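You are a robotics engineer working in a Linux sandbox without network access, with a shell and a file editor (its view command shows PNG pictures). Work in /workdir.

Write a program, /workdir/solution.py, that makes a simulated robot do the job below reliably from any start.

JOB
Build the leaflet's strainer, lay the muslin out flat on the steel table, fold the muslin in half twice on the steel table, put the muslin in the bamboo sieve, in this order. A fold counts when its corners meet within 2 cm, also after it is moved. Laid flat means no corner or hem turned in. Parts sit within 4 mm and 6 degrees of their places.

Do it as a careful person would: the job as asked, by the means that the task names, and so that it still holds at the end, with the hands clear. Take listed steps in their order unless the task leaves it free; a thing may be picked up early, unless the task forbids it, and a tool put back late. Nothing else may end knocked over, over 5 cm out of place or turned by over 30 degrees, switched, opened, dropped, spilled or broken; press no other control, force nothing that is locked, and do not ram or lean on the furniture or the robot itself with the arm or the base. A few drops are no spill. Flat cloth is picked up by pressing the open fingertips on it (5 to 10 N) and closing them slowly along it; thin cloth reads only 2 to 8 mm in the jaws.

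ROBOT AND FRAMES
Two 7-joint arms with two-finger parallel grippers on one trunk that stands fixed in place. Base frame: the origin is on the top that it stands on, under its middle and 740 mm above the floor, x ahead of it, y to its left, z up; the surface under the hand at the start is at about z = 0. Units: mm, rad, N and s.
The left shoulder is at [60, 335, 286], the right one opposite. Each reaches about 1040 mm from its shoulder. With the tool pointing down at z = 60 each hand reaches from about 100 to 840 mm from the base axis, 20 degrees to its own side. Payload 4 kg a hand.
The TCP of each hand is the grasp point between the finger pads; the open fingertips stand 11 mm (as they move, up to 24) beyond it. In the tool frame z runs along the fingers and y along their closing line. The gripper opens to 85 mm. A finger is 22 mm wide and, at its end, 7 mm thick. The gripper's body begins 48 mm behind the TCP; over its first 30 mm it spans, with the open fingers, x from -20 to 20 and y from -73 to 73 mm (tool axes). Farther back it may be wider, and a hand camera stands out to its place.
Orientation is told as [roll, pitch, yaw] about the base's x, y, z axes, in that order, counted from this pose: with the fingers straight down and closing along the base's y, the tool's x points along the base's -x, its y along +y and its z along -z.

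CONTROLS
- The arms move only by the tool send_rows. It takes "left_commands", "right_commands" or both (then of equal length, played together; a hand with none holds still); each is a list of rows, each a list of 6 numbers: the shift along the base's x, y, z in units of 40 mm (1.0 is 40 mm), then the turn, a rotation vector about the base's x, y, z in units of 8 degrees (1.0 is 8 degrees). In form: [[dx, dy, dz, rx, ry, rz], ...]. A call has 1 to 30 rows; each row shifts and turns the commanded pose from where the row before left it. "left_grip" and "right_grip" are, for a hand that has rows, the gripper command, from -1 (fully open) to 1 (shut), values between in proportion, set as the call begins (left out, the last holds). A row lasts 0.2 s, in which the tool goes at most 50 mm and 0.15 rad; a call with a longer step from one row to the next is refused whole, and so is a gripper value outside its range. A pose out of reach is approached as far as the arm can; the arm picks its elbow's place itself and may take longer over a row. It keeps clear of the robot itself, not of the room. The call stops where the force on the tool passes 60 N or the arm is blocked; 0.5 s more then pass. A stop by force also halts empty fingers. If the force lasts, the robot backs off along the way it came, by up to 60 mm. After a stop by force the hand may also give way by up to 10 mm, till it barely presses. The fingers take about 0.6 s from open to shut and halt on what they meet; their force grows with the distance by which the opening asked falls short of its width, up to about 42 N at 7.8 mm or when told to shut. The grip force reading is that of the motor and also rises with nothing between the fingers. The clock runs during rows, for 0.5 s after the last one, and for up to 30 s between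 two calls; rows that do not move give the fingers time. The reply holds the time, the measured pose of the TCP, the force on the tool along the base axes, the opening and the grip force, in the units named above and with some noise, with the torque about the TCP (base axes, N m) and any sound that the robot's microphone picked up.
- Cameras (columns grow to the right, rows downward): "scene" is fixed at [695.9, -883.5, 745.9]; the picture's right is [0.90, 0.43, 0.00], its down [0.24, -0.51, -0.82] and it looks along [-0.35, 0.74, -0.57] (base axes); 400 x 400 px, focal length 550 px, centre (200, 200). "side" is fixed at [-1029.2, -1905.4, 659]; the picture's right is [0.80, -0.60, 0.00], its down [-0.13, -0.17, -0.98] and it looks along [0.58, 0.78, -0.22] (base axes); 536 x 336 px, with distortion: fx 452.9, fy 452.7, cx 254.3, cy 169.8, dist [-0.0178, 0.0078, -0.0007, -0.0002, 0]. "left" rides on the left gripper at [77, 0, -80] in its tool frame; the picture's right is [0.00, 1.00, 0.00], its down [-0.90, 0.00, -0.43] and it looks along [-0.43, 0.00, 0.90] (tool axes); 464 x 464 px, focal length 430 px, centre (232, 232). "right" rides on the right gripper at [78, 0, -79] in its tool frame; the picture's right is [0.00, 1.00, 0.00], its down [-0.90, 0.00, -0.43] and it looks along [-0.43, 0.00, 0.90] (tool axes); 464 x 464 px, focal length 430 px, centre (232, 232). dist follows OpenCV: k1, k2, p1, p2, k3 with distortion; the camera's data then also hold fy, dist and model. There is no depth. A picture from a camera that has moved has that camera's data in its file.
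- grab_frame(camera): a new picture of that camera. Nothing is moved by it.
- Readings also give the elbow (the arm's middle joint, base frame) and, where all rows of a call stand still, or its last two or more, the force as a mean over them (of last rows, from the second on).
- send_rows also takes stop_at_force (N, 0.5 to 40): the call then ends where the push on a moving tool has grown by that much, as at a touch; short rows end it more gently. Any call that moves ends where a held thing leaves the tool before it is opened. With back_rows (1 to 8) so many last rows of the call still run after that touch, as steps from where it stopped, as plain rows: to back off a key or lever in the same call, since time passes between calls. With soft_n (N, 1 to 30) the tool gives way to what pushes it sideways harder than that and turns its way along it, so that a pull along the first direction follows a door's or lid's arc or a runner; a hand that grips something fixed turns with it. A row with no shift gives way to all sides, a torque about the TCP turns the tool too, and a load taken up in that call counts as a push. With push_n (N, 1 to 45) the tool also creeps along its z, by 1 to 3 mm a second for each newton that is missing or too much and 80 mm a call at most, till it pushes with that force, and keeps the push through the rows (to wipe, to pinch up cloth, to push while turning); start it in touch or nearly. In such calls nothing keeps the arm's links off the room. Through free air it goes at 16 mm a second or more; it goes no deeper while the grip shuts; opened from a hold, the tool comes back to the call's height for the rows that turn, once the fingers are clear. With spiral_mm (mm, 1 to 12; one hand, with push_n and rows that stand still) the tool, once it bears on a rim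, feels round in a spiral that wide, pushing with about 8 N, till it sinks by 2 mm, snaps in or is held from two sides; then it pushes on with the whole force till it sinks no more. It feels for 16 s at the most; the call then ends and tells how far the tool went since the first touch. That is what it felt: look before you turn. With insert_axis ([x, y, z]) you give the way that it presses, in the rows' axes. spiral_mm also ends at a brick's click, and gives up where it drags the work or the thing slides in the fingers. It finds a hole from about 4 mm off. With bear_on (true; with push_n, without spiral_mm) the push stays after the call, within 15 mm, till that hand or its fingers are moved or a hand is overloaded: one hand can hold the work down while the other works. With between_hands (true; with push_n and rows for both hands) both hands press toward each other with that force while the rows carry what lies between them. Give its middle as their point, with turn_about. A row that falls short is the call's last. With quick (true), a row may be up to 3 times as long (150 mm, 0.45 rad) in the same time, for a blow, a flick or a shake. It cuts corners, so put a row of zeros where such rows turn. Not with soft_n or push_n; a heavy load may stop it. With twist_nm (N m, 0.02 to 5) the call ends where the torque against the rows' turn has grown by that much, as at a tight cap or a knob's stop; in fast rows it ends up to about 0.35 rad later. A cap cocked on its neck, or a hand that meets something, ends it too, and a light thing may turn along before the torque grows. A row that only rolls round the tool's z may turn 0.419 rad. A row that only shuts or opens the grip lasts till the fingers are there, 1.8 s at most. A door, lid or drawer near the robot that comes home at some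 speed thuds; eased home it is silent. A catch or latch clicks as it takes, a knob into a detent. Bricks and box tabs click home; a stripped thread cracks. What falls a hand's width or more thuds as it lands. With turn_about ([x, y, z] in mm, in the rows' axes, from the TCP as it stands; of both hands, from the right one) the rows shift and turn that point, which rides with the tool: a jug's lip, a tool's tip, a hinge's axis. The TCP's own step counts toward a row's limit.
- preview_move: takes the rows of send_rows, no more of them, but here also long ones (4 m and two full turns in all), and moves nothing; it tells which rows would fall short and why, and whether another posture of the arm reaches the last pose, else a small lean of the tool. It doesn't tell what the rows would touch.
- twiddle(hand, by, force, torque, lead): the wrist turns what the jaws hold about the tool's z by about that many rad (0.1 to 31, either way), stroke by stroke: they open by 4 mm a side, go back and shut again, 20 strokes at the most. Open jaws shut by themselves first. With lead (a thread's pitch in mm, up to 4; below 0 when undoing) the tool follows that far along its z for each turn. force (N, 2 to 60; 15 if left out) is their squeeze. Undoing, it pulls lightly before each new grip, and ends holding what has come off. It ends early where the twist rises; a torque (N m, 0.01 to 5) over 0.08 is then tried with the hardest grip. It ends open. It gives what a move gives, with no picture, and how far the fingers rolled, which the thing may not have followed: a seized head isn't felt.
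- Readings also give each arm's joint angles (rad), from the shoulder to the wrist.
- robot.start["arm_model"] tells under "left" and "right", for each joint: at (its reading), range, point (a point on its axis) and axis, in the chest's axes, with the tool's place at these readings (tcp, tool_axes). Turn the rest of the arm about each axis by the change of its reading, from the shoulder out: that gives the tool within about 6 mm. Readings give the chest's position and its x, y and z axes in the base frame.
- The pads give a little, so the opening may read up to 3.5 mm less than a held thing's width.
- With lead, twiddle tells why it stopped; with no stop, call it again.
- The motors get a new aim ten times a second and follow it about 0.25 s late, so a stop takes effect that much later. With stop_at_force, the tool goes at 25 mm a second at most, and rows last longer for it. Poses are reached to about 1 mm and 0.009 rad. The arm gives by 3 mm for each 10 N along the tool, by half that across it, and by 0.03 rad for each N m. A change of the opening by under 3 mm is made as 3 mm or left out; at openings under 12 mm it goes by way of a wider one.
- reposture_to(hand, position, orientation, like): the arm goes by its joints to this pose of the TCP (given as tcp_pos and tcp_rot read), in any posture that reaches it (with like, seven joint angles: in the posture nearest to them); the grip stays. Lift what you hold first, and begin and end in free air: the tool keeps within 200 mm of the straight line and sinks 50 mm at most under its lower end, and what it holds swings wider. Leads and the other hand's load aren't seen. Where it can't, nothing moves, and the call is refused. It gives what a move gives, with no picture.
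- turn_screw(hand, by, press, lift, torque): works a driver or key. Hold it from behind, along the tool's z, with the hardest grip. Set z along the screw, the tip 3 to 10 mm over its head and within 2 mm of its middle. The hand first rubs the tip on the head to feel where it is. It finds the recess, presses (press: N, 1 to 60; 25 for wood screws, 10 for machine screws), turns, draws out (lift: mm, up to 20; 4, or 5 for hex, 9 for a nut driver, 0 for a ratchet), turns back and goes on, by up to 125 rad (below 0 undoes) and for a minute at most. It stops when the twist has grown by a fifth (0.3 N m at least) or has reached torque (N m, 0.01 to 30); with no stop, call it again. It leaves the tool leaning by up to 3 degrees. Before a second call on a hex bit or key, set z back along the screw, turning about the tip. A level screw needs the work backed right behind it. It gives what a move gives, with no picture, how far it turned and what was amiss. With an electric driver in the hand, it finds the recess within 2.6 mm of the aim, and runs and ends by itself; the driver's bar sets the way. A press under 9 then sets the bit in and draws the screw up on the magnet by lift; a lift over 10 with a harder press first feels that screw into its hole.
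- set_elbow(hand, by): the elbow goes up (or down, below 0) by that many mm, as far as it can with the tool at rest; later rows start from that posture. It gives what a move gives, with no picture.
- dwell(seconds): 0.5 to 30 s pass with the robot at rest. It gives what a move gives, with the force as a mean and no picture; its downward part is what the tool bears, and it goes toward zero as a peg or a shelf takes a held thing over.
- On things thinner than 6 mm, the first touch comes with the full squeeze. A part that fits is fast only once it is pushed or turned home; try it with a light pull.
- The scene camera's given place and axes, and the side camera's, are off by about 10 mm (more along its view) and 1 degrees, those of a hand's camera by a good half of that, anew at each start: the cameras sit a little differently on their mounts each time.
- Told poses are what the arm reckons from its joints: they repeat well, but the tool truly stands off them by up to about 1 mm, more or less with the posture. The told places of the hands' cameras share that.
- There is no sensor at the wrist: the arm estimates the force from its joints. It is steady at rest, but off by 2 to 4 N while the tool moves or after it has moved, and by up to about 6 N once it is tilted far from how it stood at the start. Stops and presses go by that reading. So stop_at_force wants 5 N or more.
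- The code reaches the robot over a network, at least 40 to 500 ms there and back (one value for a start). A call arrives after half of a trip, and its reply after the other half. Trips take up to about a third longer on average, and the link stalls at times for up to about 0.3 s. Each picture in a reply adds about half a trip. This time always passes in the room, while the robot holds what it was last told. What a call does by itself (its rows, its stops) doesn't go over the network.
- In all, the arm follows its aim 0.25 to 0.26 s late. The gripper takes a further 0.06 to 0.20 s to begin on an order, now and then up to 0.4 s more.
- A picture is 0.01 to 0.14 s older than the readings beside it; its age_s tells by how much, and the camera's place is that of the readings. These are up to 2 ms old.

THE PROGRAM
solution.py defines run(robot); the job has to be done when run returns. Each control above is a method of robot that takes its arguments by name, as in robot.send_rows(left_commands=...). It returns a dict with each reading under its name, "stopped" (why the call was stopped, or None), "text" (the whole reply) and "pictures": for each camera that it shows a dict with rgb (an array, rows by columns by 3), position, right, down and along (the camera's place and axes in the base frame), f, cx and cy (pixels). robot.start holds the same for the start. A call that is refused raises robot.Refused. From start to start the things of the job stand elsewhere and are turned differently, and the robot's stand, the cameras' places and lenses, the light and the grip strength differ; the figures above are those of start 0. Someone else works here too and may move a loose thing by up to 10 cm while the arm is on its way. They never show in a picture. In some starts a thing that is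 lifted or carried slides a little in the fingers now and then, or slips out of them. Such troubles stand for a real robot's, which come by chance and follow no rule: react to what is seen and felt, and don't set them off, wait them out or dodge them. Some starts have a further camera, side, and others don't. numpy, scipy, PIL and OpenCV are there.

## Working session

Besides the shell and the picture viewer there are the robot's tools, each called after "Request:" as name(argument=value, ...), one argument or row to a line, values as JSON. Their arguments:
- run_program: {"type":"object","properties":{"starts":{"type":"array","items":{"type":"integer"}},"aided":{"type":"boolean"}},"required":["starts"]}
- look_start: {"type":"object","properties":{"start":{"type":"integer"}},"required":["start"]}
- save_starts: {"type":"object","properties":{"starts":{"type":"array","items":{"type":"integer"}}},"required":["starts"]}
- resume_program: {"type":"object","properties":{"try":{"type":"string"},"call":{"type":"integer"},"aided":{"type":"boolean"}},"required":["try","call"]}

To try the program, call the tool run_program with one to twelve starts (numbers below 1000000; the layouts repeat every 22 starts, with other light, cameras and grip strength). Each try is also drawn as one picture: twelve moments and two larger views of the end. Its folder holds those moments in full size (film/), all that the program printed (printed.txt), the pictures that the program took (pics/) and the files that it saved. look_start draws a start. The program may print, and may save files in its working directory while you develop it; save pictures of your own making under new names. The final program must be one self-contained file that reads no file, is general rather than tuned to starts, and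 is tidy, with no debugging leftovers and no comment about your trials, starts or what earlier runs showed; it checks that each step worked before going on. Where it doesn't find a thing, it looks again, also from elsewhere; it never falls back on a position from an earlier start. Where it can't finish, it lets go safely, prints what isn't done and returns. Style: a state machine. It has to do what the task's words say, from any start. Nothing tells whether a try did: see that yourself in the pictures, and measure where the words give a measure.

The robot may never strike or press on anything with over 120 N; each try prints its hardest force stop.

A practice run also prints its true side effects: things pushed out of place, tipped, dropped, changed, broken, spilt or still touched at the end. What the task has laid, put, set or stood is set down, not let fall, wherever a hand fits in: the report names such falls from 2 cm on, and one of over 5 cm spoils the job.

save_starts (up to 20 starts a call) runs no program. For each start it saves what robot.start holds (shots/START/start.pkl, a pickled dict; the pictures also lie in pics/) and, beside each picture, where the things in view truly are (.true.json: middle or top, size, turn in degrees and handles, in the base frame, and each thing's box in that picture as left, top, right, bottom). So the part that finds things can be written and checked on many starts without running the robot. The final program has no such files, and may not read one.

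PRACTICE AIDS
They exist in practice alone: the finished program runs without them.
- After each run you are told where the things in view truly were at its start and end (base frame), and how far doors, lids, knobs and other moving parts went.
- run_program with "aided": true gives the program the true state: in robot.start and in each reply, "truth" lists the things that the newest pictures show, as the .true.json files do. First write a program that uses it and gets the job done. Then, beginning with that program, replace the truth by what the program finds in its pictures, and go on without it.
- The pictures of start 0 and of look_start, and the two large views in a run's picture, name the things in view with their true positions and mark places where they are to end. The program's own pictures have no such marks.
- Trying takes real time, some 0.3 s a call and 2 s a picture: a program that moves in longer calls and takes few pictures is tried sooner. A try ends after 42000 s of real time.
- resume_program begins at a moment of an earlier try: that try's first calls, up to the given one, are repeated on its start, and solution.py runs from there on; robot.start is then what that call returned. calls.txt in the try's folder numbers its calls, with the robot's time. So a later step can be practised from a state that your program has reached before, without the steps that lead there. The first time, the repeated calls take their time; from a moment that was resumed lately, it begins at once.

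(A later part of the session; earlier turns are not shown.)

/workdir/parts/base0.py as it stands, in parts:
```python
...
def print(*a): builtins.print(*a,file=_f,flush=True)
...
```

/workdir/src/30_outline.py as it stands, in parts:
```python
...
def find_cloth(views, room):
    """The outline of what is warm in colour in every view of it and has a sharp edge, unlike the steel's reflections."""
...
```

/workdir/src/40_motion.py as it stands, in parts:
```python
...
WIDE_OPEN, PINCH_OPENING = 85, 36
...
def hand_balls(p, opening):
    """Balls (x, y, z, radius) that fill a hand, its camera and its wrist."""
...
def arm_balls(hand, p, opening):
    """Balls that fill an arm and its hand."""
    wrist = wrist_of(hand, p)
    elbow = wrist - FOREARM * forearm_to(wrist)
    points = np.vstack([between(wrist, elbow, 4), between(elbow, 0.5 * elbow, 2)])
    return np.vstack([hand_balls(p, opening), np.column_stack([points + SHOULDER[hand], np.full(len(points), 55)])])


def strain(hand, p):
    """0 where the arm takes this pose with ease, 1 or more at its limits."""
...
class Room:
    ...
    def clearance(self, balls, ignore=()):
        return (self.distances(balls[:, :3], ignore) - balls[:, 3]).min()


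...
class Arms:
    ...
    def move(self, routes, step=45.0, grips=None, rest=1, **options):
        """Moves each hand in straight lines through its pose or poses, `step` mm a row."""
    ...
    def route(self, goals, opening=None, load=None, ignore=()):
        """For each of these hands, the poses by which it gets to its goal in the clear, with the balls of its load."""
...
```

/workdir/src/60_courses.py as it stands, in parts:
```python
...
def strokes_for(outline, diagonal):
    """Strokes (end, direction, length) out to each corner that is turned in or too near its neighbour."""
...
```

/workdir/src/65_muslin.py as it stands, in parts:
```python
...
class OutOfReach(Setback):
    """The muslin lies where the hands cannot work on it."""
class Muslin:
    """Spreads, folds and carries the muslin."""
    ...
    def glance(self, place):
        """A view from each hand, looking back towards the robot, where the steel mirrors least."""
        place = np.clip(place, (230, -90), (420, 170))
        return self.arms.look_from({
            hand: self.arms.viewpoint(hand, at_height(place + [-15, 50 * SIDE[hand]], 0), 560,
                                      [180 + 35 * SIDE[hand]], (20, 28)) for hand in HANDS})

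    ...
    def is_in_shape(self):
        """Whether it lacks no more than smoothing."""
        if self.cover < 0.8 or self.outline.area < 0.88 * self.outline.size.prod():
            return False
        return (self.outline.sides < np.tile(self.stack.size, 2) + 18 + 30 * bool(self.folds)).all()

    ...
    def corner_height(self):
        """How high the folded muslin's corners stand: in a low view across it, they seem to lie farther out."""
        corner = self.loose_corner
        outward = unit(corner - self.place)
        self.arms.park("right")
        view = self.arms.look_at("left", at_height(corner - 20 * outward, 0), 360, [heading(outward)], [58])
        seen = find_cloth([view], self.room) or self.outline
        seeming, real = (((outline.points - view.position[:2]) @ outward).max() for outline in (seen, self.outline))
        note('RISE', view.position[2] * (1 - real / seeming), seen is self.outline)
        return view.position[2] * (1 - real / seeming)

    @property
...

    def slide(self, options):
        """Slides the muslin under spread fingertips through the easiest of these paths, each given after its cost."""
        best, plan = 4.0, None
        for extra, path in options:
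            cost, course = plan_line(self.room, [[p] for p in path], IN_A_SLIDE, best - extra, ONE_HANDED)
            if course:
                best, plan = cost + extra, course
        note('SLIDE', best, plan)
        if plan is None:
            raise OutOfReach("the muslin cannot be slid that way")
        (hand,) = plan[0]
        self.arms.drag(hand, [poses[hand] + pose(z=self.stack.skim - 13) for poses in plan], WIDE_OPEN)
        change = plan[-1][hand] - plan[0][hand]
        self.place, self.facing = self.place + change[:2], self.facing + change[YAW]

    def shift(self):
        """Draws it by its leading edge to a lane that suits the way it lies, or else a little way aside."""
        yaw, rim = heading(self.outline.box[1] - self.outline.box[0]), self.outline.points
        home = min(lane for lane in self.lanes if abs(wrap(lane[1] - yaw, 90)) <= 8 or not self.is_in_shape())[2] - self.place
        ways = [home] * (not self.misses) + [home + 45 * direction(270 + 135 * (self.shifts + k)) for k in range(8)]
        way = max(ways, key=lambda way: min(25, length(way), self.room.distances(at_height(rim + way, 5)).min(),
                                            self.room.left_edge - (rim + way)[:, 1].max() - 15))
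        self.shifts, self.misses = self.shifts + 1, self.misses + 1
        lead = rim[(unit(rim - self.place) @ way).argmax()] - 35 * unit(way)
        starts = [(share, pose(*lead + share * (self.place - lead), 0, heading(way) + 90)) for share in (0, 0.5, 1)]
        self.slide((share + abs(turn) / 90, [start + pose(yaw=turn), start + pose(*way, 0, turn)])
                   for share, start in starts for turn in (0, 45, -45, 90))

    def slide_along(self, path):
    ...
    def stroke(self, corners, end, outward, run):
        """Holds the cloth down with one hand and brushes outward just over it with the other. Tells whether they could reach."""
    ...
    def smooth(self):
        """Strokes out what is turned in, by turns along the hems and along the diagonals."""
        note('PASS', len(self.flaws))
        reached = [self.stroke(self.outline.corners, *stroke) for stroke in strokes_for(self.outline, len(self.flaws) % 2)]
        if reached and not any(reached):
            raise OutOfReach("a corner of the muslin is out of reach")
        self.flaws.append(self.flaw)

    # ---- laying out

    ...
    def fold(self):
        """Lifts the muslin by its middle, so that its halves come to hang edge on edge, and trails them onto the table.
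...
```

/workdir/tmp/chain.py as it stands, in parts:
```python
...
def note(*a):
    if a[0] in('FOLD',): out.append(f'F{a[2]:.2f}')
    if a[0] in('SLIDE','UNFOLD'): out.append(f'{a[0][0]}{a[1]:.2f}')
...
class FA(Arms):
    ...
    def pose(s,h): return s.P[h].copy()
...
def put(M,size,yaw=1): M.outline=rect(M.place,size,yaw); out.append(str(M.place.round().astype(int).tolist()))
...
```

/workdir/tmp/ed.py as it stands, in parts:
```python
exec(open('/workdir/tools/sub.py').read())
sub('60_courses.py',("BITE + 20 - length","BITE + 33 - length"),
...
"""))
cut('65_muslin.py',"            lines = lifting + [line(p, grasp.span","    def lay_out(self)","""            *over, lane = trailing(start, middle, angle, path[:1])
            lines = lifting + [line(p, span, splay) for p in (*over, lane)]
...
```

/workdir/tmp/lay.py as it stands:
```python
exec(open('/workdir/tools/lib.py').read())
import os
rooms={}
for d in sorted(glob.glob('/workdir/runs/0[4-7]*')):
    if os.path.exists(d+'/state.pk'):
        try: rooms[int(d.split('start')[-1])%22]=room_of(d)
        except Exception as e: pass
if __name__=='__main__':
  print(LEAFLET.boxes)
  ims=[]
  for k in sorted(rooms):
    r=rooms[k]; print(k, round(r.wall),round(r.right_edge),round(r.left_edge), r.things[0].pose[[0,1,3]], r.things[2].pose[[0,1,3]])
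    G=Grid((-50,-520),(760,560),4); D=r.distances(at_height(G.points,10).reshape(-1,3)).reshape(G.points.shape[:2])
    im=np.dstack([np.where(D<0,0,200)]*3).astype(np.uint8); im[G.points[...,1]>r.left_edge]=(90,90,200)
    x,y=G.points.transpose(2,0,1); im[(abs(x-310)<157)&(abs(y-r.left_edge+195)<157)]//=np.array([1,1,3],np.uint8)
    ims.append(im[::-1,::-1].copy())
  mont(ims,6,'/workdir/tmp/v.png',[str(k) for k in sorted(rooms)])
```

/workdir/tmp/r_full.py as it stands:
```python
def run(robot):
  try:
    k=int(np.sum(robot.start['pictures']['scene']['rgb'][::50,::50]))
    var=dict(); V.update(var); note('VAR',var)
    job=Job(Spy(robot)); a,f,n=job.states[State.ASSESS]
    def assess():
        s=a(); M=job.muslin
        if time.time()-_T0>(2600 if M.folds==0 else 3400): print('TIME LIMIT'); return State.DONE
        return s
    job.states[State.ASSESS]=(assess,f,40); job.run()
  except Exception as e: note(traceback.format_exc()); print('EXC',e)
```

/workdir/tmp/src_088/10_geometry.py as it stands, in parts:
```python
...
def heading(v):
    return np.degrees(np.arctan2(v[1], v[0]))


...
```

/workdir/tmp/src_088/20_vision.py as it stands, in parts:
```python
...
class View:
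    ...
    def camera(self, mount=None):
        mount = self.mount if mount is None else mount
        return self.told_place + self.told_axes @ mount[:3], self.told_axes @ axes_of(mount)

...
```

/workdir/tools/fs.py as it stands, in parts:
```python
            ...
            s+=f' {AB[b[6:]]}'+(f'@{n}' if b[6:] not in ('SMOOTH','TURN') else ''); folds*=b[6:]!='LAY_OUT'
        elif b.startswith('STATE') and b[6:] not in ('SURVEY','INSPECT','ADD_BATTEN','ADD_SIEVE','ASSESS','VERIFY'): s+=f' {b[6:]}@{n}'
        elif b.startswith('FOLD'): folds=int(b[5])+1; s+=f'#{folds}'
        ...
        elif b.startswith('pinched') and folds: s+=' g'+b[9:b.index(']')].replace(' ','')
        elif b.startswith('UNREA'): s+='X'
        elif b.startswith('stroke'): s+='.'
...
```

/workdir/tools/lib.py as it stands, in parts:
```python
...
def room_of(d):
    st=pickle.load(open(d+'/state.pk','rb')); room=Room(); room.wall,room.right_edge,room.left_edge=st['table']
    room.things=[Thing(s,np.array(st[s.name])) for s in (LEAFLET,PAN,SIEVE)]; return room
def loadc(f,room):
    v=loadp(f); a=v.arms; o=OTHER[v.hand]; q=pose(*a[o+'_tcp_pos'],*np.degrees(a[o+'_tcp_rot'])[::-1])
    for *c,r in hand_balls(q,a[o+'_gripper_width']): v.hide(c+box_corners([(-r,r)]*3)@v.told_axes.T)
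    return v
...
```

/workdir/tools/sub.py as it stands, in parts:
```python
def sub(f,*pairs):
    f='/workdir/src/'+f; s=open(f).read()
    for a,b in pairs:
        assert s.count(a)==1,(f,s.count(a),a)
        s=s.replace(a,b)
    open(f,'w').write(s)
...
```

```bash
cd /workdir; grep -E "^(30[6-9]|31[0-2]) " runs/088_start154/calls.txt | cut -c1-400; grep -c "would meet the other\|near the other" runs/0[5-8]*/log.txt | grep -v ":0"; grep -h "would meet\|near the" runs/0[67]*/log.txt | cut -c1-200 | head; grep "LOOK" runs/088_start154/log.txt | sed -n 12p | cut -c1-250; cat > tmp/c3.py <<'E'
import sys; sys.argv=sys.argv[:1]
exec(open('/workdir/tmp/chain.py').read())
d='/workdir/runs/088_start154'; room=room_of(d)
VS=[loadc(d+f'/p{n}.pkl',room) for n in (289,290)]
class F2(FA):
    def travel(s,goals,opening=None):
        r=s.route(goals,opening); print('from',s.P); print('  via',r); s.move(r)
M=Muslin(F2(room),room); M.outline=find_cloth(VS,room); M.smooth()
E
python3 tmp/c3.py | sed 's/array//g'
```

```text
306 767.4 s send_rows
307 772.4 s send_rows
308 774.2 s send_rows
309 782.7 s send_rows
310 784.3 s send_rows
311 788.7 s send_rows
312 795.8 s reposture_to
runs/054_start103/log.txt:3
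runs/069_start121/log.txt:1
runs/069_start127/log.txt:2
runs/069_start128/log.txt:2
runs/073_start130/log.txt:2
runs/073_start132/log.txt:1
runs/073_start133/log.txt:1
runs/073_start135/log.txt:1
runs/088_start154/log.txt:2
runs/088_start164/log.txt:1
[125 t254 r466]    ! send_rows ['right hand out of reach, approached as far as the arm can: row 11 (row 11: the arm would meet the other arm; short by 13.0 mm and 0.01 rad)']
[149 t341 r478]    ! send_rows ['left hand out of reach, approached as far as the arm can: row 5 (row 5: the arm would meet the other arm; short by 14.0 mm and 0.01 rad)', 'right hand out of reach, ap
[149 t341 r478] SETBACK stopped in row 5 (left hand): the arm was blocked (arm near the other arm); the commanded pose is now the measured one
[159 t358 r744]    ! send_rows ['left hand out of reach, approached as far as the arm can: row 15 (row 15: the arm would meet the other arm; short by 16.0 mm and 0.01 rad)']
[277 t674 r1707]    ! send_rows ['left hand out of reach, approached as far as the arm can: row 1 (row 1: the arm would meet the other arm; short by 13.0 mm and 0.07 rad)']
[169 t385 r700]    ! send_rows ['left hand out of reach, approached as far as the arm can: row 11 (row 11: the arm would meet the other arm; short by 5.0 mm and 0.0 rad)']
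[173 t390 r713]    ! send_rows ['left hand out of reach, approached as far as the arm can: row 1 (row 1: the arm would meet the other arm; short by 10.0 mm and 0.14 rad)']
[138 t288 r539]    ! send_rows ['left hand out of reach, approached as far as the arm can: row 6 (row 6: the arm would meet the other arm; short by 13.0 mm and 0.01 rad)']
[173 t432 r1260]    ! send_rows ['left hand out of reach, approached as far as the arm can: row 9 (row 9: the arm would meet the other arm; short by 10.0 mm and 0.0 rad)']
[148 t393 r557]    ! send_rows ['left hand out of reach, approached as far as the arm can: row 5 (row 5: the arm would meet the other arm; short by 6.0 mm and 0.0 rad)']
[290 t712 r2247] LOOK 2 0.91 [298.8 307.7 314.9 298.6] [37.2  5.1 31.2  9. ] [303.1 201.5] [([[444, 42, 3], [416, 313, 15], [152, 348, 2], [230, 79, 7]], 17.0, 0.9, [217, 267, 273, 280, 299, 423])]
from {'left': ([400., 420., 320., 150.,   0.,   0.]), 'right': ([ 400., -440.,  320.,  210.,    0.,    0.])}
  via {'left': [([413.4,  80.5,  85.7, 184.7,  -6. ,  -6. ])], 'right': [([270.5,  88.6,  85. , 274.7,  -6. ,   0. ])]}
from {'left': ([413.4,  80.5,  88.2, 184.7,  -6. ,  -6. ]), 'right': ([123.3,  89.6,  87.2, 268.7,   0. ,  -6. ])}
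  via {'left': [([193.4, 313.4,  85.8, 120. ,  -6. ,  30. ])], 'right': [([186.5, 169.3,  84. , 361.9,   0. ,   0. ])]}
from {'left': ([193.4, 313.4,  88.3, 120. ,  -6. ,  30. ]), 'right': ([191.4,  19.4,  86.5, 361.9,   0. ,   0. ])}
  via {'left': [([222.4, 123.3, 112.9, 137.9,  -3.2,   1.1]), ([235.5, 102.5,  84.7, 120. ,   0. ,  -6. ])], 'right': [([433. , -43.9, 145.1, 200.6,   0. ,   0. ]), ([376.7,  60.4,  84. ,  88.7,   0. ,   0. ])]}
from {'left': ([235.5, 102.5,  87.2, 120. ,   0. ,  -6. ]), 'right': ([483.4,  57.9,  86.5,  88.7,   0. ,   0. ])}
  via {'right': [([429.3,  41. , 114.3, 186.6,   0.5,   0. ]), ([195.7, -11.7, 101.5, 234.5,   4.3,   0. ]), ([201.6, 311.1,  85. , 240. ,   6. ,   0. ])], 'left': [([227.7, 175.9,  98.2, 125.8,  -5.9,  -6. ]), ([268.6, 157.1, 100.1, 275.6,  -5. ,  -0.1]), ([343.4, 316.7,  85. , 258.4,  -6. ,   0. ])]}
from {'left': ([472.9, 317.6,  87.5, 264.4,  -6. ,   0. ]), 'right': ([201.6, 311.1,  87.5, 240. ,   6. ,   0. ])}
  via {'right': [([191.3, 125.6, 124.1, 141.5,   0.2,   0. ]), ([417. ,  88.2,  85. , 126. ,  -6. ,   0. ])], 'left': [([481.8, 289.9, 203.8, 258.4,  -0. ,   0. ]), ([418.5, 230.2,  84. , 178.8,   0. ,   0. ])]}
from {'left': ([421.5, 374.3,  86.5, 178.8,   0. ,   0. ]), 'right': ([417. ,  88.2,  87.5, 126. ,  -6. ,   0. ])}
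  via {'right': [([204.1, 131.7,  86.5, 113.8, -12. ,  -6. ])], 'left': [([170.1, 269.8,  87.6, 187.9, -24. , -18. ])]}
```

```bash
cd /workdir; cat > tmp/e.py <<'E'
exec(open('/workdir/tools/sub.py').read())
sub('65_muslin.py',
('''        seen = find_cloth([view], self.room) or self.outline
        seeming, real = (((outline.points - view.position[:2]) @ outward).max() for outline in (seen, self.outline))
        note('RISE', view.position[2] * (1 - real / seeming), seen is self.outline)
        return view.position[2] * (1 - real / seeming)
''','''        eye, seen = view.camera()[0], find_cloth([view], self.room) or self.outline
        seeming, real = (((outline.points - eye[:2]) @ outward).max() for outline in (seen, self.outline))
        note('RISE', eye[2] * (1 - real / seeming), seen is self.outline)
        return eye[2] * (1 - real / seeming)
'''),
('def slide(self, options):','def slide(self, options, opening=WIDE_OPEN):'),
('for poses in plan], WIDE_OPEN)','for poses in plan], opening)'),
('''        self.slide((share + abs(turn) / 90, [start + pose(yaw=turn), start + pose(*way, 0, turn)])
                   for share, start in starts for turn in (0, 45, -45, 90))
''','''        self.slide(((abs(share - bool(self.folds)) + abs(turn) / 90, [start + pose(yaw=turn), start + pose(*way, 0, turn)])
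                    for share, start in starts for turn in (0, 45, -45, 90)), WIDE_OPEN if self.is_in_shape() else 24)
'''),
('''        """Draws it by its leading edge to a lane that suits the way it lies, or else a little way aside."""''',
'''        """Draws it to a lane that suits the way it lies, or else a little way aside; a single layer by its leading edge."""'''),
('''        note('PASS', len(self.flaws))
        reached = [self.stroke(self.outline.corners, *stroke) for stroke in strokes_for(self.outline, len(self.flaws) % 2)]
        if reached and not any(reached):
            raise OutOfReach("a corner of the muslin is out of reach")
        self.flaws.append(self.flaw)
''','''        note('PASS', len(self.flaws))
        self.flaws.append(self.flaw)
        reached = [self.stroke(self.outline.corners, *stroke) for stroke in strokes_for(self.outline, len(self.flaws) % 2 == 0)]
        if reached and not any(reached):
            self.flaws.pop()
            raise OutOfReach("a corner of the muslin is out of reach")
'''))
E
python3 tmp/e.py; cat > tmp/c4.py <<'E'
import sys; sys.argv=sys.argv[:1]
exec(open('/workdir/tmp/chain.py').read())
for k in (0,1,3,8,20):
    room=rooms[k]; M=Muslin(FA(room),room); M.check_edges=lambda *a:None; out=[]; M.facing=270
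    put(M,(312,312)); M.fold(); put(M,(312,155)); M.turn(); put(M,(155,312)); M.fold(); put(M,(155,155)); M.glance(M.place)
    try: M.corner_height()
    except AttributeError: pass
    p=M.arms.P['left']; print(k,p,strain('left',p),room.clearance(arm_balls('left',p,85)),(hand_balls(p,85)@[0,0,1,-1]).min())
    M.shift(); print(M.place); M.folds=0; put(M,(312,312)); M.shift(); print(M.place)
E
python3 tmp/c4.py; sed -i "s/        elif b.startswith('UNREA')/        elif b.startswith('RISE'): s+=' rise'+b[5:9]\n        elif b.startswith('PROPPED'): folds=1; s+=' P'\n        elif b.startswith('EXCESS') and folds==2: x=np.array(b[8:-2].split(),float); s+=f' x{x.max():.0f},{(x+np.roll(x,1)).max():.0f}'\n&/; s/'ASSESS','VERIFY'/'ASSESS','VERIFY','CHECK_CORNERS'/" tools/fs.py; tools/mk.sh tmp/r_full.py; python3 tools/t_rig.py 088_start157 -3:0:fold,-3:0:smooth | cut -c1-150; python3 tools/t_rig.py 088_start174 5:0:fold,6:0:fold | grep -v "^off\|^hems\|^pin"| cut -c1-250
```

```text
0 [325.1 197.5 164.7  46.  -32.5   0. ] 0.0 92.07619852325138 149.61134062675106
[330. 200.]
[298.2 168.2]
1 [335.8 369.7 101.1  46.  -32.5   0. ] 2.2924991794935634 68.51518912368661 86.02102891876645
[290. 299.]
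[290. 254.]
3 [295.1 197.5 164.7  46.  -32.5   0. ] 0.0 93.48902968030006 149.61134062675106
[290. 200.]
[290. 155.]
8 [325.1 248.5 164.7  46.  -32.5   0. ] 0.2053799143314437 96.11253461736078 149.61134062675106
[310. 251.]
[341.8 219.2]
20 [235.1 197.5 164.7  46.  -32.5   0. ] 0.05352078709093617 52.46127220825096 149.61134062675106
[240. -30.]
[240.  15.]
FOLD 0 0.34 ([array([181.1,  12. ,   0. ]), array([181.1,  -6. ,   0. ])], [array([180.,   6., -22.]), array([180.,  -6., -28.])], (array([[436.8, 200
hems [None, None, None, (0.8000000000000682), (1.7000000000000703), (3.200000000000074)]
hems [None, None, None, (0.8000000000000682), None, None]
off [array([-1.2, -0. ]), array([0.6, 0. ])]
off [array([-1.2, -0. ]), array([0.6, 0. ])]
pinched [2, 2] [array([-1.2, -0. ]), array([0.6, 0. ])]
-- fold cpu 1 robot 24
PASS 0
stroke None left [151.1 250.3  27.6 181.2 -24.  -18. ] [0.  0.  2.5 0.  0.  0. ] [0. 0. 0.] [0. 0. 0.]
UNREACHED [105.7 328.1] [-1. -0.]
-- smooth cpu 21 robot 15
FOLD 0 1.31 ([array([ 91.4, -12. ,   0. ]), array([271.4,  -6. ,   0. ])], [array([  0., -12.,  22.]), array([180.,  -6., -28.])], (array([[ 233.5,  136.1],      
-- fold cpu 5 robot 25
FOLD 0 1.31 ([array([ 89.9, -12. ,   0. ]), array([269.9, -12. ,   0. ])], [array([-6., -6., 28.]), array([180., -12., -28.])], (array([[ 239.1,   93.5],       [ 
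-- fold cpu 5 robot 27
```

```bash
cd /workdir; python3 - <<'E'
exec(open('/workdir/tools/sub.py').read())
sub('65_muslin.py',('360, [heading(outward)], [58])','360, heading(outward) + np.array([0, 25]), [58])'))
E
python3 tmp/c4.py | grep -v "^\["; tools/mk.sh tmp/r_full.py
```

```text
0 [398.  152.8 164.7  71.  -32.5   0. ] 0.0 70.97101581852849 149.61134062675106
1 [338.  251.8 164.7  71.  -32.5   0. ] 0.0 88.55446968807257 149.61134062675106
3 [368.  152.8 164.7  71.  -32.5   0. ] 0.0 74.39042636944805 149.61134062675106
8 [398.  203.8 164.7  71.  -32.5   0. ] 0.0 77.67889336318439 149.61134062675106
20 [308.  152.8 164.7  71.  -32.5   0. ] 0.0 79.88875417892513 149.61134062675106
```

Request:
run_program(
  starts=[165,166,167,168,169,170,171,172,173,175,177,196],
  aided=true,
)

```text
start 165: the program ran to its end; ended at 658 s after 247 calls; force stops 0; side effects: none; picture: runs/089_start165/film.png
truly, at the start (base frame, mm): sieve batten middle [460.0, 290.0, 13.0], turned -88.0 degrees; sieve batten middle [575.0, 210.0, 13.0], turned -91.0 degrees; bamboo sieve middle [311.0, 260.0, 21.0], turned 3.0 degrees; muslin middle [349.0, 15.0, 15.0], its own corners [[467.0, -4.0, 4.0], [419.0, 71.0, 1.0], [286.0, -18.0, 1.0], [314.0, -83.0, 3.0]], 24% lying open; steel table top [320.0, -4.0, 0.0], turned 90.0 degrees; bamboo sieve top [311.0, 260.0, 4.0], turned -177.0 degrees; strainer leaflet middle [605.0, -160.0, 133.0], turned -92.0 degrees; blue syrup pan middle [340.0, -320.0, 38.0], turned 0.0 degrees; light switch rocker middle [735.0, 200.0, 453.0], turned to 7.0 degrees (shut -7.0, open 7.0)
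truly, at the end (base frame, mm): sieve batten middle [340.0, -374.0, 79.0], turned 0.0 degrees; sieve batten middle [340.0, -264.0, 79.0], turned 180.0 degrees; bamboo sieve middle [340.0, -318.0, 104.0], turned 0.0 degrees; muslin middle [344.0, -321.0, 90.0], its own corners [[268.0, -245.0, 92.0], [270.0, -249.0, 100.0], [277.0, -241.0, 96.0], [273.0, -243.0, 92.0]], 26% lying open; bamboo sieve top [340.0, -318.0, 87.0], turned 180.0 degrees; blue syrup pan middle [340.0, -319.0, 38.0], turned 0.0 degrees; strainer leaflet middle [605.0, -160.0, 133.0], turned -92.0 degrees; light switch rocker middle [735.0, 200.0, 453.0], turned to 7.0 degrees (shut -7.0, open 7.0)
truly, parts that move: light switch rocker turns from -7 (shut) to 7 (open) degrees: 7 at the start, 7 to 7 on the way, 7 at the end
Done.

start 166: the program ran to its end; ended at 826 s after 312 calls; force stops 0; side effects: none; picture: runs/089_start166/film.png
truly, at the start (base frame, mm): sieve batten middle [495.0, 222.0, 13.0], turned -89.0 degrees; sieve batten middle [629.0, 295.0, 13.0], turned -80.0 degrees; bamboo sieve middle [269.0, 219.0, 21.0], turned -100.0 degrees; muslin middle [258.0, -27.0, 16.0], its own corners [[380.0, 12.0, 2.0], [315.0, 80.0, 2.0], [193.0, -60.0, 1.0], [263.0, -137.0, 1.0]], 27% lying open; bamboo sieve top [269.0, 219.0, 4.0], turned 80.0 degrees; strainer leaflet middle [602.0, -176.0, 133.0], turned -91.0 degrees; light switch rocker middle [735.0, 200.0, 453.0], turned to 7.0 degrees (shut -7.0, open 7.0); blue syrup pan middle [340.0, -320.0, 38.0], turned 0.0 degrees
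truly, at the end (base frame, mm): sieve batten middle [341.0, -375.0, 79.0], turned 0.0 degrees; sieve batten middle [339.0, -265.0, 79.0], turned 0.0 degrees; bamboo sieve middle [341.0, -319.0, 104.0], turned -90.0 degrees; muslin middle [349.0, -326.0, 91.0], its own corners [[266.0, -253.0, 93.0], [288.0, -262.0, 97.0], [298.0, -235.0, 93.0], [271.0, -251.0, 88.0]], 27% lying open; steel table top [320.0, -4.0, 0.0], turned 90.0 degrees; bamboo sieve top [341.0, -319.0, 87.0], turned -180.0 degrees; blue syrup pan middle [340.0, -320.0, 38.0], turned 0.0 degrees; strainer leaflet middle [602.0, -176.0, 133.0], turned -91.0 degrees; light switch rocker middle [735.0, 200.0, 453.0], turned to 7.0 degrees (shut -7.0, open 7.0)
truly, parts that move: light switch rocker turns from -7 (shut) to 7 (open) degrees: 7 at the start, 7 to 7 on the way, 7 at the end
ADD_BATTEN: the batten is not between the fingers
FOLD: the muslin's edge is not where it was
Done.

start 167: the program ran to its end; ended at 949 s after 375 calls; force stops 0; side effects: none; picture: runs/089_start167/film.png
truly, at the start (base frame, mm): sieve batten middle [451.0, 262.0, 13.0], turned -89.0 degrees; sieve batten middle [556.0, 225.0, 13.0], turned -65.0 degrees; bamboo sieve middle [273.0, 264.0, 21.0], turned 12.0 degrees; muslin middle [288.0, 19.0, 16.0], its own corners [[396.0, 32.0, 4.0], [325.0, 86.0, 1.0], [246.0, -22.0, 12.0], [278.0, -93.0, 1.0]], 23% lying open; steel table top [320.0, -4.0, 0.0], turned 90.0 degrees; bamboo sieve top [273.0, 264.0, 4.0], turned -168.0 degrees; light switch rocker middle [734.0, 200.0, 453.0], turned to 7.0 degrees (shut -7.0, open 7.0); strainer leaflet middle [607.0, -159.0, 133.0], turned -96.0 degrees; blue syrup pan middle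 [340.0, -320.0, 38.0], turned 0.0 degrees
truly, at the end (base frame, mm): sieve batten middle [341.0, -375.0, 79.0], turned 0.0 degrees; sieve batten middle [340.0, -265.0, 79.0], turned 0.0 degrees; bamboo sieve middle [340.0, -319.0, 104.0], turned 0.0 degrees; muslin middle [343.0, -328.0, 95.0], its own corners [[277.0, -244.0, 97.0], [285.0, -240.0, 88.0], [289.0, -250.0, 93.0], [302.0, -242.0, 99.0]], 25% lying open; steel table top [320.0, -4.0, 0.0], turned 90.0 degrees; bamboo sieve top [340.0, -319.0, 87.0], turned -180.0 degrees; blue syrup pan middle [340.0, -320.0, 38.0], turned 0.0 degrees; strainer leaflet middle [607.0, -159.0, 133.0], turned -96.0 degrees; light switch rocker middle [734.0, 200.0, 453.0], turned to 7.0 degrees (shut -7.0, open 7.0)
truly, parts that move: light switch rocker turns from -7 (shut) to 7 (open) degrees: 7 at the start, 7 to 7 on the way, 7 at the end
ADD_BATTEN: the batten is not between the fingers
Done.

start 168: the program ran to its end; ended at 797 s after 299 calls; force stops 0; side effects: none; picture: runs/089_start168/film.png
truly, at the start (base frame, mm): sieve batten middle [436.0, 286.0, 13.0], turned -112.0 degrees; sieve batten middle [594.0, 298.0, 13.0], turned 58.0 degrees; bamboo sieve middle [229.0, 214.0, 21.0], turned -89.0 degrees; muslin middle [296.0, -33.0, 15.0], its own corners [[411.0, -34.0, 1.0], [353.0, 38.0, 2.0], [229.0, -60.0, 5.0], [232.0, -128.0, 1.0]], 23% lying open; bamboo sieve top [229.0, 214.0, 4.0], turned 91.0 degrees; strainer leaflet middle [590.0, -178.0, 133.0], turned -91.0 degrees; blue syrup pan middle [340.0, -320.0, 38.0], turned 0.0 degrees; light switch rocker middle [735.0, 200.0, 453.0], turned to 7.0 degrees (shut -7.0, open 7.0)
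truly, at the end (base frame, mm): sieve batten middle [340.0, -375.0, 79.0], turned -180.0 degrees; sieve batten middle [340.0, -266.0, 79.0], turned 0.0 degrees; bamboo sieve middle [341.0, -321.0, 104.0], turned -90.0 degrees; muslin middle [373.0, -335.0, 100.0], its own corners [[294.0, -261.0, 91.0], [506.0, -355.0, 60.0], [279.0, -243.0, 91.0], [272.0, -251.0, 93.0]], 29% lying open; steel table top [320.0, -4.0, 0.0], turned 90.0 degrees; bamboo sieve top [341.0, -321.0, 87.0], turned -180.0 degrees; blue syrup pan middle [340.0, -320.0, 38.0], turned 0.0 degrees; strainer leaflet middle [590.0, -178.0, 133.0], turned -91.0 degrees; light switch rocker middle [735.0, 200.0, 453.0], turned to 7.0 degrees (shut -7.0, open 7.0)
truly, parts that move: light switch rocker turns from -7 (shut) to 7 (open) degrees: 7 at the start, 7 to 7 on the way, 7 at the end
Done.

start 169: the program ran to its end; ended at 603 s after 263 calls; force stops 0; side effects: none; picture: runs/089_start169/film.png
truly, at the start (base frame, mm): sieve batten middle [442.0, 260.0, 13.0], turned -86.0 degrees; sieve batten middle [590.0, 158.0, 13.0], turned -50.0 degrees; bamboo sieve middle [269.0, 189.0, 21.0], turned 75.0 degrees; muslin middle [382.0, -80.0, 14.0], its own corners [[494.0, -104.0, 1.0], [461.0, -7.0, 1.0], [313.0, -92.0, 1.0], [300.0, -175.0, 1.0]], 26% lying open; steel table top [320.0, -55.0, 0.0], turned 90.0 degrees; bamboo sieve top [269.0, 189.0, 4.0], turned -105.0 degrees; strainer leaflet middle [609.0, -188.0, 133.0], turned -90.0 degrees; light switch rocker middle [735.0, 150.0, 453.0], turned to 7.0 degrees (shut -7.0, open 7.0); blue syrup pan middle [340.0, -370.0, 38.0], turned 0.0 degrees
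truly, at the end (base frame, mm): sieve batten middle [341.0, -425.0, 79.0], turned 0.0 degrees; sieve batten middle [341.0, -315.0, 79.0], turned 0.0 degrees; bamboo sieve middle [341.0, -369.0, 104.0], turned 90.0 degrees; muslin middle [336.0, -379.0, 98.0], its own corners [[279.0, -292.0, 88.0], [280.0, -293.0, 89.0], [278.0, -293.0, 94.0], [288.0, -294.0, 99.0]], 21% lying open; steel table top [320.0, -55.0, 0.0], turned 90.0 degrees; bamboo sieve top [341.0, -369.0, 87.0], turned 180.0 degrees; blue syrup pan middle [340.0, -370.0, 38.0], turned 0.0 degrees; strainer leaflet middle [609.0, -188.0, 133.0], turned -90.0 degrees
truly, parts that move: light switch rocker turns from -7 (shut) to 7 (open) degrees: 7 at the start, 7 to 7 on the way, 7 at the end
Done.

start 170: the program ran to its end; ended at 576 s after 246 calls; force stops 0; side effects: none; picture: runs/089_start170/film.png
truly, at the start (base frame, mm): sieve batten middle [442.0, 219.0, 13.0], turned -84.0 degrees; sieve batten middle [590.0, 238.0, 13.0], turned -44.0 degrees; bamboo sieve middle [245.0, 278.0, 21.0], turned 6.0 degrees; muslin middle [298.0, -41.0, 14.0], its own corners [[413.0, -60.0, 3.0], [362.0, 12.0, 2.0], [226.0, -43.0, 1.0], [212.0, -123.0, 1.0]], 23% lying open; steel table top [320.0, -4.0, 0.0], turned 90.0 degrees; bamboo sieve top [245.0, 278.0, 4.0], turned -174.0 degrees; strainer leaflet middle [613.0, -194.0, 133.0], turned -93.0 degrees; light switch rocker middle [735.0, 200.0, 453.0], turned to 7.0 degrees (shut -7.0, open 7.0); blue syrup pan middle [340.0, -320.0, 38.0], turned 0.0 degrees
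truly, at the end (base frame, mm): sieve batten middle [341.0, -375.0, 79.0], turned 0.0 degrees; sieve batten middle [340.0, -266.0, 79.0], turned 0.0 degrees; bamboo sieve middle [340.0, -319.0, 104.0], turned 0.0 degrees; muslin middle [342.0, -321.0, 91.0], its own corners [[274.0, -236.0, 91.0], [271.0, -245.0, 97.0], [273.0, -246.0, 97.0], [280.0, -235.0, 88.0]], 26% lying open; steel table top [320.0, -4.0, 0.0], turned 90.0 degrees; bamboo sieve top [340.0, -319.0, 87.0], turned 180.0 degrees; blue syrup pan middle [340.0, -320.0, 38.0], turned 0.0 degrees; strainer leaflet middle [613.0, -194.0, 133.0], turned -93.0 degrees; light switch rocker middle [735.0, 200.0, 453.0], turned to 7.0 degrees (shut -7.0, open 7.0)
truly, parts that move: light switch rocker turns from -7 (shut) to 7 (open) degrees: 7 at the start, 7 to 7 on the way, 7 at the end
Done.

start 171: the program ran to its end; ended at 757 s after 295 calls; force stops 0; side effects: none; picture: runs/089_start171/film.png
truly, at the start (base frame, mm): sieve batten middle [459.0, 315.0, 13.0], turned -89.0 degrees; sieve batten middle [530.0, 196.0, 13.0], turned 91.0 degrees; bamboo sieve middle [251.0, 209.0, 21.0], turned -94.0 degrees; muslin middle [312.0, -73.0, 16.0], its own corners [[433.0, -80.0, 6.0], [370.0, -15.0, 1.0], [218.0, -80.0, 1.0], [323.0, -198.0, 1.0]], 25% lying open; steel table top [320.0, -4.0, 0.0], turned 90.0 degrees; bamboo sieve top [251.0, 209.0, 4.0], turned 86.0 degrees; strainer leaflet middle [594.0, -169.0, 133.0], turned -86.0 degrees; light switch rocker middle [734.0, 200.0, 453.0], turned to 7.0 degrees (shut -7.0, open 7.0); blue syrup pan middle [340.0, -320.0, 38.0], turned 0.0 degrees
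truly, at the end (base frame, mm): sieve batten middle [340.0, -265.0, 79.0], turned 0.0 degrees; sieve batten middle [341.0, -375.0, 79.0], turned -180.0 degrees; bamboo sieve middle [341.0, -319.0, 104.0], turned -90.0 degrees; muslin middle [349.0, -339.0, 95.0], its own corners [[268.0, -247.0, 92.0], [275.0, -266.0, 90.0], [266.0, -256.0, 96.0], [404.0, -385.0, 87.0]], 27% lying open; steel table top [320.0, -4.0, 0.0], turned 90.0 degrees; bamboo sieve top [341.0, -319.0, 87.0], turned 180.0 degrees; blue syrup pan middle [340.0, -320.0, 38.0], turned 0.0 degrees; strainer leaflet middle [594.0, -169.0, 133.0], turned -86.0 degrees; light switch rocker middle [734.0, 200.0, 453.0], turned to 7.0 degrees (shut -7.0, open 7.0)
truly, parts that move: light switch rocker turns from -7 (shut) to 7 (open) degrees: 7 at the start, 7 to 7 on the way, 7 at the end
Done.

start 172: the program ran to its end; ended at 772 s after 280 calls; force stops 0; side effects: none; picture: runs/089_start172/film.png
truly, at the start (base frame, mm): sieve batten middle [399.0, 202.0, 13.0], turned -76.0 degrees; sieve batten middle [537.0, 227.0, 13.0], turned -94.0 degrees; bamboo sieve middle [209.0, 152.0, 21.0], turned 5.0 degrees; muslin middle [268.0, -90.0, 17.0], its own corners [[367.0, -131.0, 3.0], [345.0, -59.0, 1.0], [178.0, -75.0, 1.0], [214.0, -183.0, 1.0]], 23% lying open; steel table top [320.0, -54.0, 0.0], turned 90.0 degrees; bamboo sieve top [209.0, 152.0, 4.0], turned -175.0 degrees; strainer leaflet middle [599.0, -168.0, 133.0], turned -94.0 degrees; blue syrup pan middle [340.0, -370.0, 38.0], turned 0.0 degrees; light switch rocker middle [734.0, 150.0, 453.0], turned to 7.0 degrees (shut -7.0, open 7.0)
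truly, at the end (base frame, mm): sieve batten middle [341.0, -425.0, 79.0], turned 0.0 degrees; sieve batten middle [340.0, -315.0, 79.0], turned -180.0 degrees; bamboo sieve middle [341.0, -370.0, 104.0], turned 0.0 degrees; muslin middle [346.0, 176.0, 2.0], its own corners [[544.0, 196.0, 1.0], [387.0, -34.0, 1.0], [136.0, 144.0, 2.0], [293.0, 293.0, 25.0]], 88% lying open; steel table top [320.0, -54.0, 0.0], turned 90.0 degrees; bamboo sieve top [341.0, -370.0, 87.0], turned -180.0 degrees; blue syrup pan middle [340.0, -370.0, 38.0], turned 0.0 degrees; strainer leaflet middle [599.0, -168.0, 133.0], turned -94.0 degrees; light switch rocker middle [734.0, 150.0, 453.0], turned to 7.0 degrees (shut -7.0, open 7.0)
truly, parts that move: light switch rocker turns from -7 (shut) to 7 (open) degrees: 7 at the start, 7 to 7 on the way, 7 at the end
ASSESS: the left hand fell short of its place
TIME LIMIT
Done.

start 173: the program ran to its end; ended at 789 s after 312 calls; force stops 0; side effects: none; picture: runs/089_start173/film.png
truly, at the start (base frame, mm): sieve batten middle [437.0, 232.0, 13.0], turned -98.0 degrees; sieve batten middle [608.0, 234.0, 13.0], turned -107.0 degrees; bamboo sieve middle [257.0, 243.0, 21.0], turned -105.0 degrees; muslin middle [359.0, 0.0, 13.0], its own corners [[474.0, -48.0, 1.0], [431.0, 48.0, 1.0], [294.0, 5.0, 7.0], [302.0, -107.0, 1.0]], 28% lying open; steel table top [320.0, -4.0, 0.0], turned 90.0 degrees; bamboo sieve top [257.0, 243.0, 4.0], turned 75.0 degrees; strainer leaflet middle [587.0, -141.0, 133.0], turned -87.0 degrees; light switch rocker middle [734.0, 200.0, 453.0], turned to 7.0 degrees (shut -7.0, open 7.0); blue syrup pan middle [340.0, -320.0, 38.0], turned 0.0 degrees
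truly, at the end (base frame, mm): sieve batten middle [340.0, -374.0, 79.0], turned -180.0 degrees; sieve batten middle [341.0, -264.0, 79.0], turned -180.0 degrees; bamboo sieve middle [339.0, -319.0, 104.0], turned -90.0 degrees; muslin middle [320.0, 168.0, 2.0], its own corners [[134.0, 78.0, 1.0], [434.0, -11.0, 13.0], [505.0, 274.0, 1.0], [215.0, 360.0, 1.0]], 92% lying open; steel table top [320.0, -4.0, 0.0], turned 90.0 degrees; bamboo sieve top [339.0, -319.0, 87.0], turned -180.0 degrees; blue syrup pan middle [340.0, -320.0, 38.0], turned 0.0 degrees; strainer leaflet middle [587.0, -141.0, 133.0], turned -87.0 degrees; light switch rocker middle [734.0, 200.0, 453.0], turned to 7.0 degrees (shut -7.0, open 7.0)
truly, parts that move: light switch rocker turns from -7 (shut) to 7 (open) degrees: 7 at the start, 7 to 7 on the way, 7 at the end
FOLD: stopped in row 4 (right hand): the held thing left the tool; the commanded pose is now the measured one
TIME LIMIT
Done.

start 175: the program ran to its end; ended at 687 s after 267 calls; force stops 0; side effects: none; picture: runs/089_start175/film.png
truly, at the start (base frame, mm): sieve batten middle [616.0, 275.0, 13.0], turned -107.0 degrees; sieve batten middle [465.0, 233.0, 13.0], turned -97.0 degrees; bamboo sieve middle [262.0, 221.0, 21.0], turned 10.0 degrees; muslin middle [279.0, -47.0, 15.0], its own corners [[398.0, -53.0, 1.0], [326.0, 3.0, 2.0], [189.0, -74.0, 1.0], [226.0, -156.0, 1.0]], 25% lying open; steel table top [320.0, -4.0, 0.0], turned 90.0 degrees; bamboo sieve top [262.0, 221.0, 4.0], turned -170.0 degrees; strainer leaflet middle [619.0, -98.0, 133.0], turned -88.0 degrees; light switch rocker middle [734.0, 200.0, 453.0], turned to 7.0 degrees (shut -7.0, open 7.0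); blue syrup pan middle [340.0, -320.0, 38.0], turned 0.0 degrees
truly, at the end (base frame, mm): sieve batten middle [340.0, -265.0, 79.0], turned -180.0 degrees; sieve batten middle [341.0, -375.0, 79.0], turned 0.0 degrees; bamboo sieve middle [341.0, -319.0, 104.0], turned 0.0 degrees; muslin middle [343.0, -320.0, 90.0], its own corners [[270.0, -240.0, 96.0], [269.0, -248.0, 100.0], [272.0, -247.0, 101.0], [274.0, -238.0, 88.0]], 26% lying open; steel table top [320.0, -4.0, 0.0], turned 90.0 degrees; bamboo sieve top [341.0, -319.0, 87.0], turned -180.0 degrees; blue syrup pan middle [340.0, -320.0, 38.0], turned 0.0 degrees; light switch rocker middle [734.0, 200.0, 453.0], turned to 7.0 degrees (shut -7.0, open 7.0)
truly, parts that move: light switch rocker turns from -7 (shut) to 7 (open) degrees: 7 at the start, 7 to 7 on the way, 7 at the end
Done.

start 177: the program ran to its end; ended at 700 s after 316 calls; force stops 0; side effects: none; picture: runs/089_start177/film.png
truly, at the start (base frame, mm): sieve batten middle [402.0, 360.0, 13.0], turned -88.0 degrees; sieve batten middle [502.0, 361.0, 13.0], turned -74.0 degrees; bamboo sieve middle [261.0, 332.0, 21.0], turned 0.0 degrees; muslin middle [304.0, 47.0, 17.0], its own corners [[406.0, 7.0, 1.0], [360.0, 85.0, 2.0], [201.0, 85.0, 1.0], [269.0, -52.0, 1.0]], 20% lying open; steel table top [270.0, 45.0, 0.0], turned 90.0 degrees; bamboo sieve top [261.0, 332.0, 4.0], turned -180.0 degrees; strainer leaflet middle [545.0, -37.0, 133.0], turned -93.0 degrees; light switch rocker middle [685.0, 250.0, 453.0], turned to 7.0 degrees (shut -7.0, open 7.0); blue syrup pan middle [290.0, -270.0, 38.0], turned 0.0 degrees
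truly, at the end (base frame, mm): sieve batten middle [289.0, -216.0, 79.0], turned 0.0 degrees; sieve batten middle [290.0, -326.0, 79.0], turned 0.0 degrees; bamboo sieve middle [291.0, -270.0, 104.0], turned 0.0 degrees; muslin middle [279.0, -280.0, 92.0], its own corners [[219.0, -192.0, 88.0], [220.0, -196.0, 89.0], [205.0, -208.0, 94.0], [223.0, -208.0, 97.0]], 26% lying open; steel table top [270.0, 45.0, 0.0], turned 90.0 degrees; bamboo sieve top [291.0, -270.0, 87.0], turned 180.0 degrees; light switch rocker middle [685.0, 250.0, 453.0], turned to 7.0 degrees (shut -7.0, open 7.0); blue syrup pan middle [290.0, -270.0, 38.0], turned 0.0 degrees
truly, parts that move: light switch rocker turns from -7 (shut) to 7 (open) degrees: 7 at the start, 7 to 7 on the way, 7 at the end
FOLD: stopped in row 5 (right hand): the held thing left the tool; the commanded pose is now the measured one
Done.

start 196: the program ran to its end; ended at 559 s after 239 calls; force stops 0; side effects: none; picture: runs/089_start196/film.png
truly, at the start (base frame, mm): sieve batten middle [379.0, 173.0, 13.0], turned -89.0 degrees; sieve batten middle [500.0, 260.0, 13.0], turned -119.0 degrees; bamboo sieve middle [156.0, 148.0, 21.0], turned 91.0 degrees; muslin middle [295.0, -52.0, 15.0], its own corners [[404.0, -29.0, 12.0], [305.0, 64.0, 10.0], [294.0, -114.0, 29.0], [330.0, -192.0, 1.0]], 24% lying open; steel table top [270.0, -54.0, 0.0], turned 90.0 degrees; bamboo sieve top [156.0, 148.0, 4.0], turned -89.0 degrees; light switch rocker middle [684.0, 150.0, 453.0], turned to 7.0 degrees (shut -7.0, open 7.0); strainer leaflet middle [538.0, -112.0, 133.0], turned -87.0 degrees; blue syrup pan middle [290.0, -370.0, 38.0], turned 0.0 degrees
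truly, at the end (base frame, mm): sieve batten middle [290.0, -425.0, 79.0], turned 0.0 degrees; sieve batten middle [291.0, -315.0, 79.0], turned -180.0 degrees; bamboo sieve middle [290.0, -369.0, 104.0], turned 90.0 degrees; muslin middle [290.0, -365.0, 90.0], its own corners [[213.0, -292.0, 92.0], [214.0, -296.0, 97.0], [214.0, -295.0, 99.0], [213.0, -290.0, 88.0]], 26% lying open; steel table top [270.0, -54.0, 0.0], turned 90.0 degrees; bamboo sieve top [290.0, -369.0, 87.0], turned 180.0 degrees; blue syrup pan middle [290.0, -370.0, 38.0], turned 0.0 degrees; light switch rocker middle [684.0, 150.0, 453.0], turned to 7.0 degrees (shut -7.0, open 7.0); strainer leaflet middle [538.0, -112.0, 133.0], turned -87.0 degrees
truly, parts that move: light switch rocker turns from -7 (shut) to 7 (open) degrees: 7 at the start, 7 to 7 on the way, 7 at the end
Done.
```

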